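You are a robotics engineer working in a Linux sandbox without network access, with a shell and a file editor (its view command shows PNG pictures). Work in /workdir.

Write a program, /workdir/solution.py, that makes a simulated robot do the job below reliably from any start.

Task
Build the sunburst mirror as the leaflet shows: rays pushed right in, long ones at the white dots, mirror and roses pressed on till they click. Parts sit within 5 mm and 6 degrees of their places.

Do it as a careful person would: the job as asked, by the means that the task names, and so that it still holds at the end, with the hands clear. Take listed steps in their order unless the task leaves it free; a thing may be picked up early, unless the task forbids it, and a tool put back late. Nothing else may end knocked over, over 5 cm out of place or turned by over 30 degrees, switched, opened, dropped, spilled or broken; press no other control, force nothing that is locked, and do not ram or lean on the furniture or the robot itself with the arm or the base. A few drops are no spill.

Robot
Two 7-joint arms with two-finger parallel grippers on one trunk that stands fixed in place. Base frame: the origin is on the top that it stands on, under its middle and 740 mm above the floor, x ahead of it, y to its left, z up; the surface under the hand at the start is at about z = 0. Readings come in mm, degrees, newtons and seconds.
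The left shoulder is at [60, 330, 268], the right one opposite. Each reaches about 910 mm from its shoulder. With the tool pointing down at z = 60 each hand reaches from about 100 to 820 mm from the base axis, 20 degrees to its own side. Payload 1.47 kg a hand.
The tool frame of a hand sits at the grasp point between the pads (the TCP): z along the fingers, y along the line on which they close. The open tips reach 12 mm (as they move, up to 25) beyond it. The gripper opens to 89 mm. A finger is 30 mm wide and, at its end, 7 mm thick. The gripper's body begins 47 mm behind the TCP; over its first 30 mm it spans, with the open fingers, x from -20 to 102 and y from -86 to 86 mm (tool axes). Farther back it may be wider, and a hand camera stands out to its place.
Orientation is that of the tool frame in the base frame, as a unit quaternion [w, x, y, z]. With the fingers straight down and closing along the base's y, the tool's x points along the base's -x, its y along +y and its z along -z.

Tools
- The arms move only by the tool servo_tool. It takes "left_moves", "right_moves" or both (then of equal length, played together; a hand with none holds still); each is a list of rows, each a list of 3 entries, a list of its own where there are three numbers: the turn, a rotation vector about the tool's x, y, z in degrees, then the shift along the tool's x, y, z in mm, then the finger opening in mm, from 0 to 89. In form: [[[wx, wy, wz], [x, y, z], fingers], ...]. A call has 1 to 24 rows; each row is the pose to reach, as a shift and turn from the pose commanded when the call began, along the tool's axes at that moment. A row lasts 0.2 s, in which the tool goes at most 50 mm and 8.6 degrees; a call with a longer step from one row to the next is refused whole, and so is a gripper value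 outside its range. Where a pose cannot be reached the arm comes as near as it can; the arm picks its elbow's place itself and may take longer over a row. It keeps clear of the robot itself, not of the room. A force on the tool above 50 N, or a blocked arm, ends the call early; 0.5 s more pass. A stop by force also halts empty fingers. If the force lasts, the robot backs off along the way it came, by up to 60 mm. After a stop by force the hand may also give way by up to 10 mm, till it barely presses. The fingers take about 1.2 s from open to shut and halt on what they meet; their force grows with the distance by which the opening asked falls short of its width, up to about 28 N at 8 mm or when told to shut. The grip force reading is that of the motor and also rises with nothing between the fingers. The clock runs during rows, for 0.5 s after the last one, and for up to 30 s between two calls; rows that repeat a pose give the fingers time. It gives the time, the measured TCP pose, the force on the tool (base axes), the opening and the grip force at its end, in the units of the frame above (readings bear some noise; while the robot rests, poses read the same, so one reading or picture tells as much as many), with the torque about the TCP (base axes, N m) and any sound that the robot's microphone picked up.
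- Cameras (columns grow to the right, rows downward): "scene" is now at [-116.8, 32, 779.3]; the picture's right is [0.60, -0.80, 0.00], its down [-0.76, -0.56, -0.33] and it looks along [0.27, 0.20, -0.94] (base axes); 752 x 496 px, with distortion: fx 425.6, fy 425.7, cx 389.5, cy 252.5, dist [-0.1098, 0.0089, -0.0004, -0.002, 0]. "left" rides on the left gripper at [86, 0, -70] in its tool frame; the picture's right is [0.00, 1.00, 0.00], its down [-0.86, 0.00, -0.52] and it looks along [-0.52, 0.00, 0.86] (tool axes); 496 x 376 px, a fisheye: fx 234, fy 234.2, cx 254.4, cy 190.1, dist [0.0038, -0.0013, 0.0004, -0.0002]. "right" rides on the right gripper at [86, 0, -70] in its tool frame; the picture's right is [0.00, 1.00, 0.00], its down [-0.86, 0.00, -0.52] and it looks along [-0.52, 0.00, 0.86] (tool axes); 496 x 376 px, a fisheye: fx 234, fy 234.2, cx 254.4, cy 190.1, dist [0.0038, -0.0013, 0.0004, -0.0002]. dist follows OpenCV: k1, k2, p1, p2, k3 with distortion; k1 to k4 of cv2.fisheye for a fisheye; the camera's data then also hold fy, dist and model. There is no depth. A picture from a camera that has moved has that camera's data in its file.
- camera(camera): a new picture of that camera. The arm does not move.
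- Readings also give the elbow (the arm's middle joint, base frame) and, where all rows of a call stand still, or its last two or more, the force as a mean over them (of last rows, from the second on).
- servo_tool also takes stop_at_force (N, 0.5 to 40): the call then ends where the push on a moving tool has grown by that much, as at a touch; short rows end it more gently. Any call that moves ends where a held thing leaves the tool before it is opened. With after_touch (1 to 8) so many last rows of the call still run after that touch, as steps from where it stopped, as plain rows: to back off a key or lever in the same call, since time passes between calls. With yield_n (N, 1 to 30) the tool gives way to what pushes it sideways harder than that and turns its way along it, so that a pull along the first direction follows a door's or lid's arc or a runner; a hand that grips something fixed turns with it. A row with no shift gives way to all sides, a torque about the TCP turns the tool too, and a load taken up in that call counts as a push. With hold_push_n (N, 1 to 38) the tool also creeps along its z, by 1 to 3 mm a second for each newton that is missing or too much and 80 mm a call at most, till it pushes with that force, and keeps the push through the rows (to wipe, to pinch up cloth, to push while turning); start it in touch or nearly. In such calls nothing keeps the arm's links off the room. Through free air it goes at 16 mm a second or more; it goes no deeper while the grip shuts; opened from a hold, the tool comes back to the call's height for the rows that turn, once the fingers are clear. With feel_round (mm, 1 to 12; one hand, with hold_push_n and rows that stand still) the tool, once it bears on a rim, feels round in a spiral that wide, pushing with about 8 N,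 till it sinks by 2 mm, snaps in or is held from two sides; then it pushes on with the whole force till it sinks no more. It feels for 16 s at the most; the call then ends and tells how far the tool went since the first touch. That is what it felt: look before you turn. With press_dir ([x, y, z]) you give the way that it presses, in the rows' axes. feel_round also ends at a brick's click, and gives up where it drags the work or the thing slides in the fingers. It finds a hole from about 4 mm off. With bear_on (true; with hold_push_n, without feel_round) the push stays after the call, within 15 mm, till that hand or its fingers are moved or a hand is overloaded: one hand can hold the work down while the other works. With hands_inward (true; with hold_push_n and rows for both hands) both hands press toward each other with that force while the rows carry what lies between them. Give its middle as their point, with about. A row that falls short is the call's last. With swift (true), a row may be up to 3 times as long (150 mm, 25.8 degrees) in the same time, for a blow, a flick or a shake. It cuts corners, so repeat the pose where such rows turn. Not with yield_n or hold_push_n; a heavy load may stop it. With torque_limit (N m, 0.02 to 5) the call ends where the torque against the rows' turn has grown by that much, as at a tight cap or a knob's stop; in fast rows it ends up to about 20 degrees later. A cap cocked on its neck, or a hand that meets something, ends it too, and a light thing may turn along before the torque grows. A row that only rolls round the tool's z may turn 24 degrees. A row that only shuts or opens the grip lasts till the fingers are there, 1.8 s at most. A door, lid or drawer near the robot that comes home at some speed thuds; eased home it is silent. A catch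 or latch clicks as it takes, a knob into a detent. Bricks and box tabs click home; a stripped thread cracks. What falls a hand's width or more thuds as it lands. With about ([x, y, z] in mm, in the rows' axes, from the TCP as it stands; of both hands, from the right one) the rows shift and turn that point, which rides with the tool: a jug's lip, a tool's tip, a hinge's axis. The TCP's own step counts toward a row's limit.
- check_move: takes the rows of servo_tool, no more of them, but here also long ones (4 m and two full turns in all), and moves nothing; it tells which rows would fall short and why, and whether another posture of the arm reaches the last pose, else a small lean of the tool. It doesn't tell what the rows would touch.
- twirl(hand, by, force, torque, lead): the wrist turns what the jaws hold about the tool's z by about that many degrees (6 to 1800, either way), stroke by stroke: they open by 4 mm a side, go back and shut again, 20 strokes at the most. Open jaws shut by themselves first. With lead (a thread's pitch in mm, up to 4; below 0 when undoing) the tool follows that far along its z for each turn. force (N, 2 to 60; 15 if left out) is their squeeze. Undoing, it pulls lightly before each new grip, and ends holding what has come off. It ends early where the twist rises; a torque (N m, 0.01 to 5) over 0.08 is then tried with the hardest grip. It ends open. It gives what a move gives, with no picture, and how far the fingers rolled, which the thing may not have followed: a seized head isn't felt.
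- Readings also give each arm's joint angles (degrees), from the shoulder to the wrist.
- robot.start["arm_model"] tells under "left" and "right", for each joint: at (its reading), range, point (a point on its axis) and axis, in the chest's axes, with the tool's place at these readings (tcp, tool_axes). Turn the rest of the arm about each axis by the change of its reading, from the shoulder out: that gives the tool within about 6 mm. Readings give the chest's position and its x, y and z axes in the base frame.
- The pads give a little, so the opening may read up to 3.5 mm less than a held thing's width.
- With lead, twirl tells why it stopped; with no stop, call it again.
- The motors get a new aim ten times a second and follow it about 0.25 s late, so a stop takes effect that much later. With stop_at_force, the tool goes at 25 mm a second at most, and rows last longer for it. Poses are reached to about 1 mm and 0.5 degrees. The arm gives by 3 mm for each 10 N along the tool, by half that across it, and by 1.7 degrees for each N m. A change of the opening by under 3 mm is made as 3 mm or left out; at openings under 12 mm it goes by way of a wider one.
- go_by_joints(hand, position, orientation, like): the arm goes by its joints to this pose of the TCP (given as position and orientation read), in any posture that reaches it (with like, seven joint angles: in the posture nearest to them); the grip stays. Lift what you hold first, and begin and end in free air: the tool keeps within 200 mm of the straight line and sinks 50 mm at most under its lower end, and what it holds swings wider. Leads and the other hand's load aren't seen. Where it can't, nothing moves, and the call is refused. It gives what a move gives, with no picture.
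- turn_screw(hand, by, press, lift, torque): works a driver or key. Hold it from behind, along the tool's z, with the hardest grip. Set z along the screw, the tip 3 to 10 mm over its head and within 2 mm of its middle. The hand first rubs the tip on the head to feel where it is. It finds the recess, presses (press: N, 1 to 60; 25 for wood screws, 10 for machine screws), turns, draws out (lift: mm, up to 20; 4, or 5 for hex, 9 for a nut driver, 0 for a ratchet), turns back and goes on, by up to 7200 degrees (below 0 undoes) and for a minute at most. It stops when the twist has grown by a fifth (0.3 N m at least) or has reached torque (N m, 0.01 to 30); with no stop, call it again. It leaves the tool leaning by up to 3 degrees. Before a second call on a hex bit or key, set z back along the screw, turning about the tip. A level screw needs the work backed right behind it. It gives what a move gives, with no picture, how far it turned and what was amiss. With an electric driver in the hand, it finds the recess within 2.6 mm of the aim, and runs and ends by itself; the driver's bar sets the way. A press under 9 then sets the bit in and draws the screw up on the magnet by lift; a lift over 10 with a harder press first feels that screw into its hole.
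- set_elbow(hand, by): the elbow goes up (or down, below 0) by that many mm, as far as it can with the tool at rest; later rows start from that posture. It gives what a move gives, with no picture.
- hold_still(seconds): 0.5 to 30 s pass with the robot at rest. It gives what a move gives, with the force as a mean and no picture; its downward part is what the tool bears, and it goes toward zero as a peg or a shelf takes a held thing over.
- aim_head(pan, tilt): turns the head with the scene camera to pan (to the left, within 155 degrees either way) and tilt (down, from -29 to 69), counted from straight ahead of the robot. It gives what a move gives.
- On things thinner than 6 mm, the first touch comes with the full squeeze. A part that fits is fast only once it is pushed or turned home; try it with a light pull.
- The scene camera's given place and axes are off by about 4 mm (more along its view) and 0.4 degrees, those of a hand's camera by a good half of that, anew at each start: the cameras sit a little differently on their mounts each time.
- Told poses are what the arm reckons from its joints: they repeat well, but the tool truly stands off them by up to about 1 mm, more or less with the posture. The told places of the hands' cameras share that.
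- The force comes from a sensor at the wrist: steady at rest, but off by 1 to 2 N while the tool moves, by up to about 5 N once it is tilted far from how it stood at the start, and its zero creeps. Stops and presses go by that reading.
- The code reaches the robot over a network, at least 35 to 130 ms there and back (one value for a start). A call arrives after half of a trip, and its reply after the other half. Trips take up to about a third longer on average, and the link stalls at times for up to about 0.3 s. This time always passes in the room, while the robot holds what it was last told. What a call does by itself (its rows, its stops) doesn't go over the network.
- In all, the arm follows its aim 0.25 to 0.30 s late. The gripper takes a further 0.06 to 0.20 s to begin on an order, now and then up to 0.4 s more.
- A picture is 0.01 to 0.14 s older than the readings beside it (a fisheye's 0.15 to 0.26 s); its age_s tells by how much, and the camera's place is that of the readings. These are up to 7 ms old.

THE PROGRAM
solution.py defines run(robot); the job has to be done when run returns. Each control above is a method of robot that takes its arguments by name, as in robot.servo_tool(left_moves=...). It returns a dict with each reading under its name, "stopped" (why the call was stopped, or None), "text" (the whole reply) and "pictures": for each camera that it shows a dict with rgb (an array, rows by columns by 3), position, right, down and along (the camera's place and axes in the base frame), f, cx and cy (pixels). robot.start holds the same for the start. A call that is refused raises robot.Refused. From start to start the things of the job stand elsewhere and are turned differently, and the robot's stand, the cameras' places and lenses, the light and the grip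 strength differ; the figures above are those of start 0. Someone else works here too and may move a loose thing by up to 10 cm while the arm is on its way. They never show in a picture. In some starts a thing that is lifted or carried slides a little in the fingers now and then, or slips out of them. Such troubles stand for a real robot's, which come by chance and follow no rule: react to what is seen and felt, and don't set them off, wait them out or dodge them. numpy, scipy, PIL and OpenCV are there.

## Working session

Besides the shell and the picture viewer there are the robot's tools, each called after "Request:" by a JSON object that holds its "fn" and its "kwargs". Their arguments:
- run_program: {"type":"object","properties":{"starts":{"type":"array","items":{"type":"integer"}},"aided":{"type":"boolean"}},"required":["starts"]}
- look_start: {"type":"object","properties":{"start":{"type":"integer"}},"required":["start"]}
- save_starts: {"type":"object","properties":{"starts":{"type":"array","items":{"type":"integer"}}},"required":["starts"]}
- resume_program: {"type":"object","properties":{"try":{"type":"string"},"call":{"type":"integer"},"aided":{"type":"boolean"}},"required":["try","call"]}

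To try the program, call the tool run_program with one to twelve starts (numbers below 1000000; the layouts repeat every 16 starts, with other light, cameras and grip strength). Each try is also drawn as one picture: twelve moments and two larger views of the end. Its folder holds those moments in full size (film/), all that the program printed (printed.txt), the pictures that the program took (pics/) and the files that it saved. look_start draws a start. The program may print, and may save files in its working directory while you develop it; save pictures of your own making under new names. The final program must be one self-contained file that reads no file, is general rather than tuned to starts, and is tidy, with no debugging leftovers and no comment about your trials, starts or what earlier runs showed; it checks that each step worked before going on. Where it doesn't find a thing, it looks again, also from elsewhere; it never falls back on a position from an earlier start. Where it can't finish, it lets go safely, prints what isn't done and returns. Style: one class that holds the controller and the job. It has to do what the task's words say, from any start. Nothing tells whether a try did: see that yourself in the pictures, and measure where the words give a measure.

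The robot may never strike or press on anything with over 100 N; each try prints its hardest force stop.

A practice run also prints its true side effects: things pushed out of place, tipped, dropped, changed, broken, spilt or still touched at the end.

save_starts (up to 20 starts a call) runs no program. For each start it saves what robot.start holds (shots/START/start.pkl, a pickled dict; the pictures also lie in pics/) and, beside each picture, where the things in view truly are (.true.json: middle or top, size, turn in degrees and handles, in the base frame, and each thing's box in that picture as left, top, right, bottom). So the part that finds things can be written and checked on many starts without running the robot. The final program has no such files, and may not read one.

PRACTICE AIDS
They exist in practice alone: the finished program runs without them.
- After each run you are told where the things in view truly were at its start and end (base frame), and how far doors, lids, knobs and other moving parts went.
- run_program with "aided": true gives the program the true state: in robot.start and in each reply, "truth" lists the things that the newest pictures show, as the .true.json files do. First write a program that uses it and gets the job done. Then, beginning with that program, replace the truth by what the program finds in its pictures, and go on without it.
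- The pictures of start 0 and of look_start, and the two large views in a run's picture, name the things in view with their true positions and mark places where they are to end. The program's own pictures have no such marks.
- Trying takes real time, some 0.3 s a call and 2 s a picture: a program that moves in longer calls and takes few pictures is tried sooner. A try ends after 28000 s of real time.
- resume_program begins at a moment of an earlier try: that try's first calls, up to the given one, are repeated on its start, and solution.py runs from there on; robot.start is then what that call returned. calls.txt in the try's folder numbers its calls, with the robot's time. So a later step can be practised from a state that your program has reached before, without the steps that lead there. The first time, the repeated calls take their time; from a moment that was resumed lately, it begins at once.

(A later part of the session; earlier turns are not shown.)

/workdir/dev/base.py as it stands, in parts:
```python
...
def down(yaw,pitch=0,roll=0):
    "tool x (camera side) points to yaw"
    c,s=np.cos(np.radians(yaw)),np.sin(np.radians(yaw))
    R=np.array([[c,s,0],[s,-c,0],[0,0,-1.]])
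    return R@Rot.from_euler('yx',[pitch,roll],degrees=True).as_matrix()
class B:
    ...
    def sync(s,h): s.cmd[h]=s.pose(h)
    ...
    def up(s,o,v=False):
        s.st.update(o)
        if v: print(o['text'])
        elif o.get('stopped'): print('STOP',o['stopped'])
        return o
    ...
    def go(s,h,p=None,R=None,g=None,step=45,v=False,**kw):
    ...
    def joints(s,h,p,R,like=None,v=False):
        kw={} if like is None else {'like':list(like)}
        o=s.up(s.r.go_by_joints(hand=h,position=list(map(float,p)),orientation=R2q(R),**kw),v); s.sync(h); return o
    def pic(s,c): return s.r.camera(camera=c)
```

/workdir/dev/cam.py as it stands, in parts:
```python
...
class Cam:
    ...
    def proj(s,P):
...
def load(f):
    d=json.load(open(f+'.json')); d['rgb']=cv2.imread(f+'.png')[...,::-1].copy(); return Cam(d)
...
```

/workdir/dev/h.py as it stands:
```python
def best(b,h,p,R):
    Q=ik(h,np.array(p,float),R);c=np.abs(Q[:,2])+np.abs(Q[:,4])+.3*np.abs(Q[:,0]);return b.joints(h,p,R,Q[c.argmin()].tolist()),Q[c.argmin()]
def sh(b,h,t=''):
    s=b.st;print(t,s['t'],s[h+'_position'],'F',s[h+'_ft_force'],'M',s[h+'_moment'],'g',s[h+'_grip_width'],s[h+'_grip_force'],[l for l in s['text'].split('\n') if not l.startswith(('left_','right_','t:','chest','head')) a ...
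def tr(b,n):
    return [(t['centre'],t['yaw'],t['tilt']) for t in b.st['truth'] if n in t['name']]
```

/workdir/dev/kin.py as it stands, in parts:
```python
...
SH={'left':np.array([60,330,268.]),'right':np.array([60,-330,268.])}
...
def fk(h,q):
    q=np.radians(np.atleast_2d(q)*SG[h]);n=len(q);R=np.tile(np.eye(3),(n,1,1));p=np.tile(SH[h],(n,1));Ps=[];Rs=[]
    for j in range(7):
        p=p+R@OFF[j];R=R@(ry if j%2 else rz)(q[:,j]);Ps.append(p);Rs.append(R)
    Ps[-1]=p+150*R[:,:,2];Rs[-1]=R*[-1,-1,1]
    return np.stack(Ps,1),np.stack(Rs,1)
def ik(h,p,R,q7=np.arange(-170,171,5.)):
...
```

```bash
cd /workdir; cat >> dev/h.py <<'E'
def goq(b,h,q):
    P,R=fk(h,np.array(q,float));return b.joints(h,P[0,-1],R[0,-1],list(map(float,q)))
def lookR(eye,tgt,upside=1):
    a=np.array(tgt,float)-eye;a/=np.linalg.norm(a);r=np.cross(a,[0,0,1.])*upside;r/=np.linalg.norm(r);d=np.cross(a,r)
    C=np.array([[0,1,0],[-.856,0,-.517],[-.517,0,.856]]).T;R=np.array([r,d,a]).T@C.T
    R=Rot.from_matrix(R).as_matrix();return np.array(eye)-R@[86,0,-70],R
E
cat > dev/e6.py <<'E'
def run(robot):
    b=B(robot);L=[]
    def snap(c):
        o=b.pic(c);L.append((o['pictures'][c],b.st['left_joint angles'],b.st['right_joint angles'],b.st['left_grip_width'],b.st['right_grip_width']));print([(t['name'],t['centre'],t['size'],t['yaw']) for t in o['truth'] if not any(k in t['name'] for k in('rose','pearl','hub','mirror'))])
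    def view(h,eye,t):
        for u in(1,-1):
            try: best(b,h,*lookR(np.array(eye,float),t,u));snap(h);return
            except Exception as e: print(eye,e)
    goq(b,'right',[0,0,0,90,0,90,0])
    b.up(robot.aim_head(pan=-50,tilt=45));snap('scene')
    best(b,'left',[400,400,400],down(0))
    view('left',[330,150,400],[300,-330,380])
    view('left',[550,100,300],[60,-330,300])
    view('left',[450,-80,400],[480,-330,450])
    goq(b,'right',[-90,0,0,90,0,90,0]);snap('scene')
    view('left',[600,-200,330],[60,-400,330])
    view('left',[450,0,250],[0,0,250])
    view('left',[300,250,250],[0,0,250])
    best(b,'left',[400,400,400],down(0));goq(b,'left',[0,0,0,90,0,90,90]);b.go('left',g=8)
    b.up(robot.aim_head(pan=50,tilt=45));snap('scene')
    best(b,'right',[400,-400,400],down(0))
    view('right',[330,-150,400],[300,330,380])
    view('right',[450,80,400],[480,330,450])
    view('right',[700,100,450],[480,330,450])
    view('right',[300,-250,250],[0,0,250])
    for p in(-150,-90,0,90,150):
        b.up(robot.aim_head(pan=p,tilt=69));snap('scene');snap('right')
    pickle.dump(L,open('snaps.pkl','wb'))
E
cat dev/base.py dev/kin.py dev/h.py dev/e6.py > solution.py
```

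```text
(no output)
```

Request:
{"fn": "run_program", "kwargs": {"starts": [4], "aided": true}}

```text
start 4: the program ran to its end; ended at 56 s after 51 calls; force stops 0; side effects: none; picture: runs/007_start4/film.png
truly, at the start (base frame, mm): sunburst hub middle [221.0, 135.0, 16.0], turned -96.0 degrees; long rosebud ray middle [331.0, -55.0, 18.0], turned -82.0 degrees; long rosebud ray middle [291.0, -61.0, 18.0], turned -82.0 degrees; long rosebud ray middle [252.0, -67.0, 18.0], turned -82.0 degrees; long rosebud ray middle [212.0, -73.0, 18.0], turned -82.0 degrees; long rosebud ray middle [172.0, -79.0, 18.0], turned -82.0 degrees; long rosebud ray middle [133.0, -85.0, 18.0], turned -82.0 degrees; short pearl ray middle [315.0, 648.0, 18.0], turned 82.0 degrees; short pearl ray middle [276.0, 653.0, 18.0], turned 82.0 degrees; short pearl ray middle [236.0, 659.0, 18.0], turned 82.0 degrees; short pearl ray middle [196.0, 665.0, 18.0], turned 82.0 degrees; short pearl ray middle [157.0, 670.0, 18.0], turned 82.0 degrees; short pearl ray middle [117.0, 676.0, 18.0], turned 82.0 degrees; round gilt mirror middle [42.0, 455.0, 6.0], turned -167.0 degrees; pink paper rose middle [-18.0, 171.0, 15.0], turned -172.0 degrees; pink paper rose middle [36.0, 83.0, 15.0], turned 166.0 degrees
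truly, at the end (base frame, mm): sunburst hub middle [221.0, 135.0, 16.0], turned -96.0 degrees; long rosebud ray middle [331.0, -55.0, 18.0], turned -82.0 degrees; long rosebud ray middle [291.0, -61.0, 18.0], turned -82.0 degrees; long rosebud ray middle [252.0, -67.0, 18.0], turned -82.0 degrees; long rosebud ray middle [212.0, -73.0, 18.0], turned -82.0 degrees; long rosebud ray middle [172.0, -79.0, 18.0], turned -82.0 degrees; long rosebud ray middle [133.0, -85.0, 18.0], turned -82.0 degrees; short pearl ray middle [315.0, 648.0, 18.0], turned 82.0 degrees; short pearl ray middle [276.0, 653.0, 18.0], turned 82.0 degrees; short pearl ray middle [236.0, 659.0, 18.0], turned 82.0 degrees; short pearl ray middle [196.0, 665.0, 18.0], turned 82.0 degrees; short pearl ray middle [157.0, 670.0, 18.0], turned 82.0 degrees; short pearl ray middle [117.0, 676.0, 18.0], turned 82.0 degrees; round gilt mirror middle [42.0, 455.0, 6.0], turned -167.0 degrees; pink paper rose middle [-18.0, 171.0, 15.0], turned -172.0 degrees; pink paper rose middle [36.0, 83.0, 15.0], turned 166.0 degrees
[]
[330, 150, 400] it found no way there; nothing moved
[('long ray rack', [231.0, -68.0, 9.0], [96.0, 240.0, 18.0], 98.0)]
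[550, 100, 300] it found no way there; nothing moved
[('long ray rack', [231.0, -68.0, 9.0], [96.0, 240.0, 18.0], 98.0)]
[450, -80, 400] it found no way there; nothing moved
[]
[('fern sprig', [25.0, -854.0, 5.0], [109.0, 40.0, 9.0], 90.0), ('short lattice stick', [212.0, -791.0, 17.0], [226.0, 7.0, 7.0], -180.0), ('short lattice stick', [212.0, -818.0, 17.0], [226.0, 7.0, 7.0], -180.0), ('short lattice stick', [212.0, -764.0, 17.0], [226.0, 7.0, 7.0], -180.0), ('short lattice stick', [212.0, -845.0, 17.0], [226.0, 7.0, 7.0], -180.0), ('stick rack', [212.0, -885.0, 9.0], [182.0, 270.0, 18.0], -180.0), ('fern sprig', [25.0, -994.0, 5.0], [109.0, 40.0, 9.0], 90.0)]
[600, -200, 330] attempt to get argmin of an empty sequence
[600, -200, 330] attempt to get argmin of an empty sequence
[450, 0, 250] it found no way there; nothing moved
[('long ray rack', [231.0, -68.0, 9.0], [96.0, 240.0, 18.0], 98.0), ('fern sprig', [25.0, -854.0, 5.0], [109.0, 40.0, 9.0], 90.0)]
[300, 250, 250] it found no way there; nothing moved
[('long ray rack', [231.0, -68.0, 9.0], [96.0, 240.0, 18.0], 98.0), ('fern sprig', [25.0, -854.0, 5.0], [109.0, 40.0, 9.0], 90.0), ('short lattice stick', [212.0, -791.0, 17.0], [226.0, 7.0, 7.0], -180.0), ('short lattice stick', [212.0, -818.0, 17.0], [226.0, 7.0, 7.0], -180.0), ('short lattice stick', [212.0, -764.0, 17.0], [226.0, 7.0, 7.0], -180.0), ('short lattice stick', [212.0, -845.0, 17.0], [226.0, 7.0, 7.0], -180.0)]
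[('fern sprig', [25.0, -854.0, 5.0], [109.0, 40.0, 9.0], 90.0), ('short lattice stick', [212.0, -791.0, 17.0], [226.0, 7.0, 7.0], -180.0)]
[330, -150, 400] it found no way there; nothing moved
[('long ray rack', [231.0, -68.0, 9.0], [96.0, 240.0, 18.0], 98.0)]
[450, 80, 400] it found no way there; nothing moved
[]
[700, 100, 450] attempt to get argmin of an empty sequence
[700, 100, 450] attempt to get argmin of an empty sequence
[300, -250, 250] it found no way there; nothing moved
[]
[('long ray rack', [231.0, -68.0, 9.0], [96.0, 240.0, 18.0], 98.0)]
[('long ray rack', [231.0, -68.0, 9.0], [96.0, 240.0, 18.0], 98.0)]
[('long ray rack', [231.0, -68.0, 9.0], [96.0, 240.0, 18.0], 98.0)]
[('long ray rack', [231.0, -68.0, 9.0], [96.0, 240.0, 18.0], 98.0)]
[]
[]
[]
[]
[]
[]
```

```bash
cd /workdir; cat > dev/geo.py <<'E'
import numpy as np
# capsules: frame (-1 base, 0..6 links), a, b, r
CAPS=[(-1,(0,0,-268),(0,0,-110),48),
(0,(0,0,-110),(0,0,0),46),(0,(0,-10,0),(0,50,0),48),
(1,(0,50,0),(0,85,0),48),(1,(0,85,0),(0,85,100),42),(1,(0,85,110),(0,0,125),44),(1,(0,0,125),(0,0,200),44),
(2,(0,0,-90),(0,0,-50),44),(2,(52,-10,0),(52,-65,0),42),
(3,(0,-65,0),(-77,-65,90),38),(3,(-77,0,110),(-77,0,180),42),
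(4,(0,0,-170),(0,0,-80),40),(4,(0,60,-80),(0,60,0),30),
(5,(0,-10,0),(0,20,0),40),(5,(-76,0,0),(-76,0,70),40),
(6,(0,0,-170),(0,0,-90),38),(6,(86,0,-70),(86,0,-90),18)]
MAST=[((0,0,0),(0,0,60),50),((0,0,60),(0,0,300),30)]
E
cat > dev/t3.py <<'E'
import sys,pickle
from cam import *; from kin import *; from geo import *
L=pickle.load(open('../runs/007_start4/snaps.pkl','rb'))
def draw(c,im,a,b,r,col,sc):
    m=np.zeros(im.shape[:2],np.uint8)
    for t in np.linspace(0,1,14):
        p=a+(b-a)*t;d=p-c.p;D=np.linalg.norm(d);d/=D
        if D<r*1.3 or d@c.R[:,2]<.4: continue
        e=np.cross(d,[.1,.2,.9]);e/=np.linalg.norm(e);f=np.cross(d,e);A=np.linspace(0,6.283,40)[:,None]
        uv=c.proj(c.p+d*np.sqrt(D*D-r*r)+r*(e*np.cos(A)+f*np.sin(A)));cv2.fillPoly(m,[((uv+.5)*sc).astype(np.int32)],1)
    cv2.drawContours(im,cv2.findContours(m,0,1)[0],-1,col,1)
cols=[(0,0,255),(0,160,0),(255,0,0),(0,160,200),(200,0,200),(200,160,0),(0,0,255),(0,160,0)]
ims=[]
for k in map(int,sys.argv[2:]):
    d,ql,qr,_,_=L[k];c=Cam(d);sc=800/c.rgb.shape[1];im=cv2.resize(c.rgb[...,::-1],None,fx=sc,fy=sc,interpolation=cv2.INTER_CUBIC)
    if sys.argv[1]=='1':
      for h,q in(('left',ql),('right',qr)):
        P,R=fk(h,np.array(q))
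        if np.linalg.norm(P[0,-1]-c.p)<130: caps=CAPS[:7]
        else: caps=CAPS
        for f,a,b,r in caps:
            p,M=(SH[h],np.eye(3)) if f<0 else (P[0,f],R[0,f]);draw(c,im,p+M@a,p+M@b,r,cols[f+1],sc)
      for a,b,r in MAST: draw(c,im,np.array(a,float),np.array(b,float),r,(0,255,255),sc)
    if c.fish and c.R[2,1]>0: im=im[::-1,::-1]
    o=np.zeros((607,800,3),np.uint8);o[:im.shape[0]]=im;ims.append(o)
cv2.imwrite('../pics/a.png',np.vstack([np.hstack(ims[i:i+2]) for i in range(0,len(ims),2)]))
E
cd dev; python3 t3.py 1 0 1 2 3 5 6
```

```text
(no output)
```

View /workdir/pics/a.png

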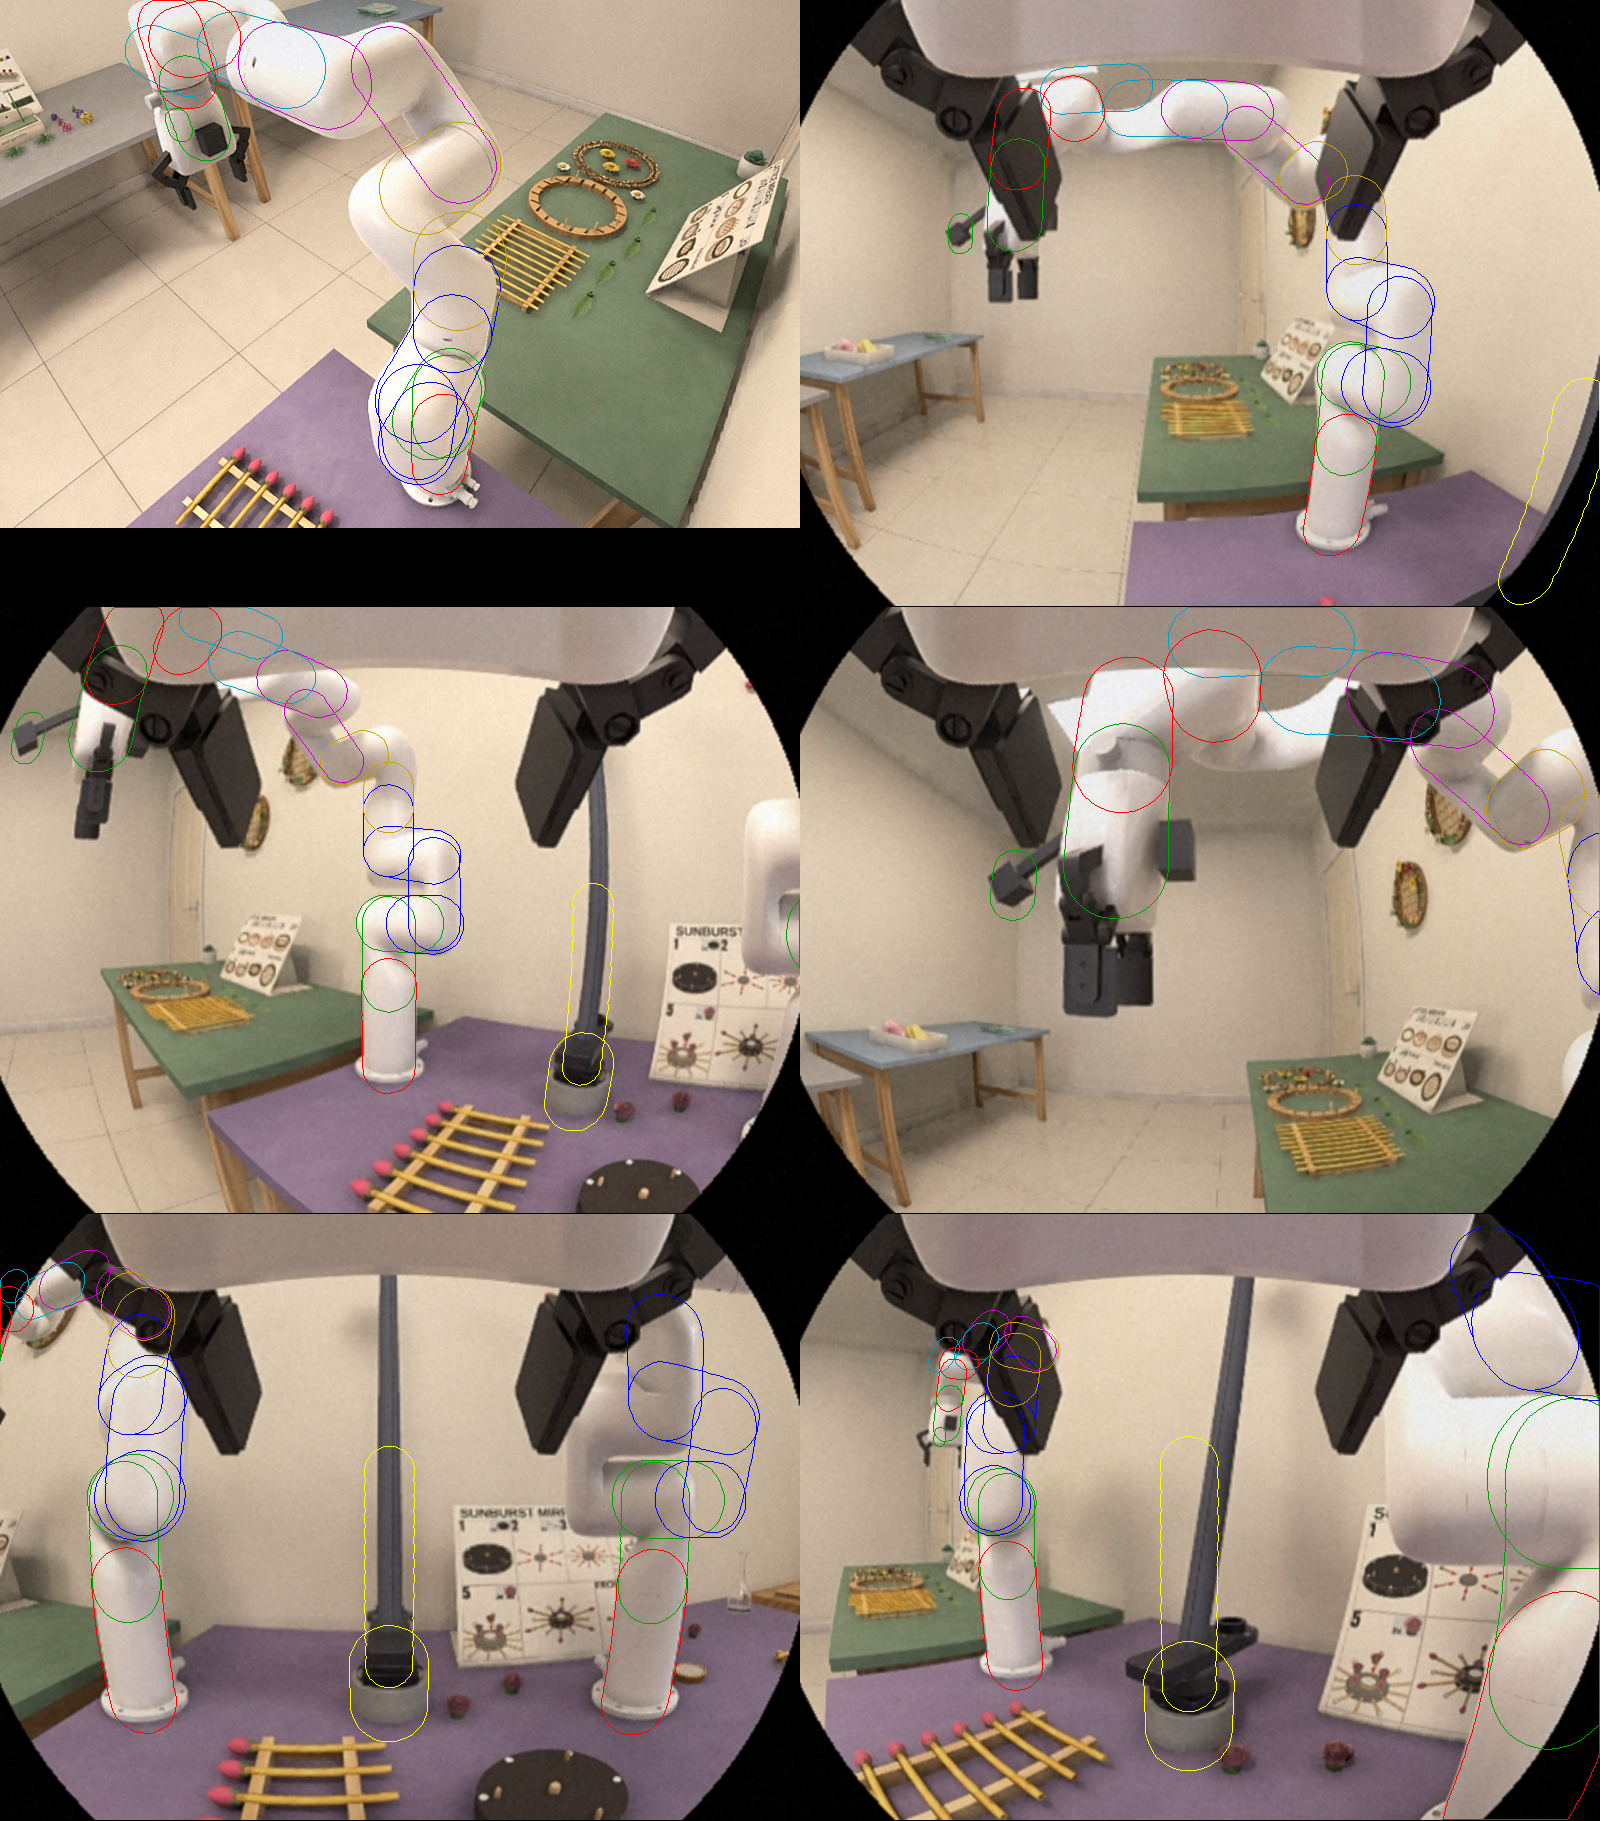

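```bash
cd /workdir; cat > dev/e7.py <<'E'
def run(robot):
    b=B(robot);L=[]
    def snap(c):
        o=b.pic(c);L.append((o['pictures'][c],b.st['left_joint angles'],b.st['right_joint angles'],b.st['left_grip_width'],b.st['right_grip_width']))
    goq(b,'right',[0,20,0,70,0,90,0]);b.go('right',g=8)
    b.up(robot.aim_head(pan=-45,tilt=35));snap('scene')
    goq(b,'right',[0,30,-60,50,0,80,90]);snap('scene')
    goq(b,'right',[0,30,60,40,0,80,0]);snap('scene')
    goq(b,'right',[30,20,0,100,0,0,0]);b.up(robot.aim_head(pan=-30,tilt=35));snap('scene')
    pickle.dump(L,open('snaps.pkl','wb'))
    rng=np.random.default_rng(0);S=[]
    def rec(kind,**k): S.append(dict(kind=kind,q=b.st['right_joint angles'],ql=b.st['left_joint angles'],g=b.st['right_grip_width'],text=b.st['text'],t=b.st['t'],**k))
    for i in range(130):
        mast=i%3==2
        if mast: a=np.radians(rng.uniform(-90,20));c=np.array([0,0,rng.uniform(75,150)]);r=230
        else: a=np.radians(rng.uniform(-70,80));c=np.array([60,-330,rng.uniform(75,130)]);r=rng.uniform(170,260)
        u=np.array([np.cos(a),np.sin(a),0]);p=c+r*u;R=down(rng.uniform(0,360),rng.uniform(-20,20),rng.uniform(-15,15))
        Q=ik('right',p,R)
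        if not len(Q): continue
        P,_=fk('right',Q);Q=Q[(P[:,3,0]>-90)&(P[:,3,2]>250)&(np.abs(Q[:,0])<120)]
        if not len(Q): continue
        q=Q[rng.integers(len(Q))];q0=b.st['right_joint angles'];t0=b.st['t']
        try: goq(b,'right',q)
        except robot.Refused as e: rec('refused',want=q,why=str(e));continue
        rec('go',want=q,q0=q0,t0=t0)
        for k in range(4):
            q0=b.st['right_joint angles'];o=b.go('right',b.cmd['right'][0]-45*u,step=15);rec('servo',q0=q0,cmd=b.cmd['right'])
            if 'reach' in o['text'] or o['stopped']: break
        b.sync('right');b.go('right',p,R);b.sync('right')
    pickle.dump(S,open('samples.pkl','wb'))
E
cat dev/base.py dev/kin.py dev/h.py dev/e7.py > solution.py
```

```text
(no output)
```

Request:
{"fn": "run_program", "kwargs": {"starts": [4], "aided": true}}

```text
start 4: the program ran to its end; ended at 1063 s after 532 calls; force stops 3, the hardest at 50 N; side effects: sb long0 on the floor; picture: runs/008_start4/film.png
truly, at the start (base frame, mm): sunburst hub middle [221.0, 135.0, 16.0], turned -96.0 degrees; long rosebud ray middle [331.0, -55.0, 18.0], turned -82.0 degrees; long rosebud ray middle [291.0, -61.0, 18.0], turned -82.0 degrees; long rosebud ray middle [252.0, -67.0, 18.0], turned -82.0 degrees; long rosebud ray middle [212.0, -73.0, 18.0], turned -82.0 degrees; long rosebud ray middle [172.0, -79.0, 18.0], turned -82.0 degrees; long rosebud ray middle [133.0, -85.0, 18.0], turned -82.0 degrees; short pearl ray middle [315.0, 648.0, 18.0], turned 82.0 degrees; short pearl ray middle [276.0, 653.0, 18.0], turned 82.0 degrees; short pearl ray middle [236.0, 659.0, 18.0], turned 82.0 degrees; short pearl ray middle [196.0, 665.0, 18.0], turned 82.0 degrees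; short pearl ray middle [157.0, 670.0, 18.0], turned 82.0 degrees; short pearl ray middle [117.0, 676.0, 18.0], turned 82.0 degrees; round gilt mirror middle [42.0, 455.0, 6.0], turned -167.0 degrees; pink paper rose middle [-18.0, 171.0, 15.0], turned -172.0 degrees; pink paper rose middle [36.0, 83.0, 15.0], turned 166.0 degrees
truly, at the end (base frame, mm): sunburst hub middle [261.0, 63.0, 16.0], turned -121.0 degrees; long rosebud ray middle [518.0, -111.0, -733.0], turned 125.0 degrees; long rosebud ray middle [170.0, -223.0, 19.0], turned -104.0 degrees; long rosebud ray middle [139.0, -191.0, 23.0], turned -82.0 degrees; long rosebud ray middle [101.0, -175.0, 18.0], turned -106.0 degrees; long rosebud ray middle [64.0, -160.0, 18.0], turned -106.0 degrees; short pearl ray middle [315.0, 648.0, 18.0], turned 82.0 degrees; short pearl ray middle [276.0, 653.0, 18.0], turned 82.0 degrees; short pearl ray middle [236.0, 659.0, 18.0], turned 82.0 degrees; short pearl ray middle [196.0, 665.0, 18.0], turned 82.0 degrees; short pearl ray middle [157.0, 670.0, 18.0], turned 82.0 degrees; short pearl ray middle [117.0, 676.0, 18.0], turned 82.0 degrees; round gilt mirror middle [42.0, 455.0, 6.0], turned -167.0 degrees; pink paper rose middle [-18.0, 171.0, 15.0], turned -172.0 degrees; pink paper rose middle [36.0, 83.0, 15.0], turned 166.0 degrees; pink paper rose middle [-105.0, 608.0, 15.0], turned 38.0 degrees
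STOP stopped (right hand): the arm was blocked (arm near the robot's body); the commanded pose is now the measured one
STOP stopped in row 1 (right hand): the arm was blocked (arm near the robot's body); the commanded pose is now the measured one
STOP stopped (right hand): the force on the tool passed its limit at 50 N (the readings are from after the stop); the commanded pose is now the measured one
STOP stopped (right hand): the force on the tool passed its limit at 50 N (the readings are from after the stop); the commanded pose is now the measured one
STOP stopped (right hand): the force on the tool passed its limit at 50 N (the readings are from after the stop); the commanded pose is now the measured one
```

```bash
cd /workdir/dev; sed -i 's/007_start4/008_start4/' t3.py; sed -i 's/(4,(0,60,-80),(0,60,0),30)/(4,(0,-60,-80),(0,-60,0),30)/' geo.py; python3 t3.py 1 0 1 2 3; python3 - <<'E'
import pickle,numpy as np
np.set_printoptions(precision=0,suppress=True,linewidth=200)
S=pickle.load(open('../runs/008_start4/samples.pkl','rb'))
import collections,re
print(collections.Counter(s['kind']+s.get('why','') for s in S))
C=collections.Counter()
for s in S:
    if s['kind']=='refused': continue
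    for l in s['text'].split('\n'):
        if not l.startswith(('left_','right_','t:','chest','head')) and 'allow' not in l: C[s['kind']+re.sub(r'-?[\d.]+','#',l)]+=1
for k,v in C.most_common(): print(v,k)
for s in [s for s in S if s['kind']=='go'][:25]: print(np.abs(s['want']-s['q0']).max().round(),round(s['t']-s['t0'],1),s['q']-s['want'])
E
```

```text
Counter({'servo': 287, 'go': 105, 'refusedit found no way there; nothing moved': 24})
156 servostops so far: #, the hardest at # N
114 servostops so far: #
93 servoright hand out of reach, approached as far as the arm can: row # (row #: the arm would meet the robot's body; short by # mm and # degrees)
56 gostops so far: #, the hardest at # N
42 gostops so far: #
4 servoright hand out of reach, approached as far as the arm can: row # (row #: joint #, # at its end (# is at the shoulder); short by # mm and # degrees)
3 gostopped (right hand): the force on the tool passed its limit at # N (the readings are from after the stop); the commanded pose is now the measured one
1 gostopped (right hand): the arm was blocked (arm near the robot's body); the commanded pose is now the measured one
1 servostopped in row # (right hand): the arm was blocked (arm near the robot's body); the commanded pose is now the measured one
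1 servoright hand out of reach, approached as far as the arm can: row # (row #: joint # at its end (# is at the shoulder); short by # mm and # degrees)
1 goheard: thud
140.0 3.7 [ 1. -1. -0.  0. -1. -1.  1.]
257.0 5.8 [ 4.  3. -4. -0. -2.  3.  2.]
279.0 6.3 [ 3.  3. -2.  1. -3. -2.  4.]
295.0 6.6 [ 2.  3. -0. -0. -3.  2.  3.]
318.0 7.8 [ 4.  1. -3.  0. -2. -1.  3.]
314.0 7.0 [-1.  0.  1. -0. -1.  0.  1.]
295.0 6.5 [ 1.  1. -0.  0. -1. -1.  2.]
293.0 4.1 [ -55.   53.   88.    3.  154.   24. -197.]
168.0 4.1 [ 1. -1. -1.  0.  1. -0. -1.]
327.0 7.2 [-7. -0.  7.  0. -1. -0.  1.]
239.0 5.3 [ 5.  2. -3.  1. -3. -2.  4.]
250.0 7.3 [-1. -0.  0. -0.  0. -0. -0.]
289.0 7.9 [ 7.  2. -5.  0. -5. -1.  6.]
172.0 4.2 [ 4.  2. -5. -0. -4.  1.  3.]
258.0 5.9 [-0.  1. -0.  0.  0. -0. -1.]
302.0 6.7 [-3.  0.  3.  0.  0.  0. -0.]
219.0 5.0 [ 1.  1.  0.  0. -1. -0.  2.]
187.0 4.4 [-3.  2.  2. -0.  1.  2. -1.]
262.0 6.2 [ 1.  1. -1.  0.  1. -0. -1.]
237.0 7.2 [-1. -4. -1. -1.  2.  3. -2.]
318.0 7.0 [-2. -0.  1.  0.  3. -0. -4.]
159.0 3.9 [-0. -0.  1.  0. -0.  0.  0.]
161.0 5.3 [ 0.  0. -1.  0. -0. -0.  0.]
133.0 3.8 [-1.  3. -1. -1.  1.  2. -2.]
277.0 7.7 [ 0.  0. -0.  0.  0. -0.  0.]
```

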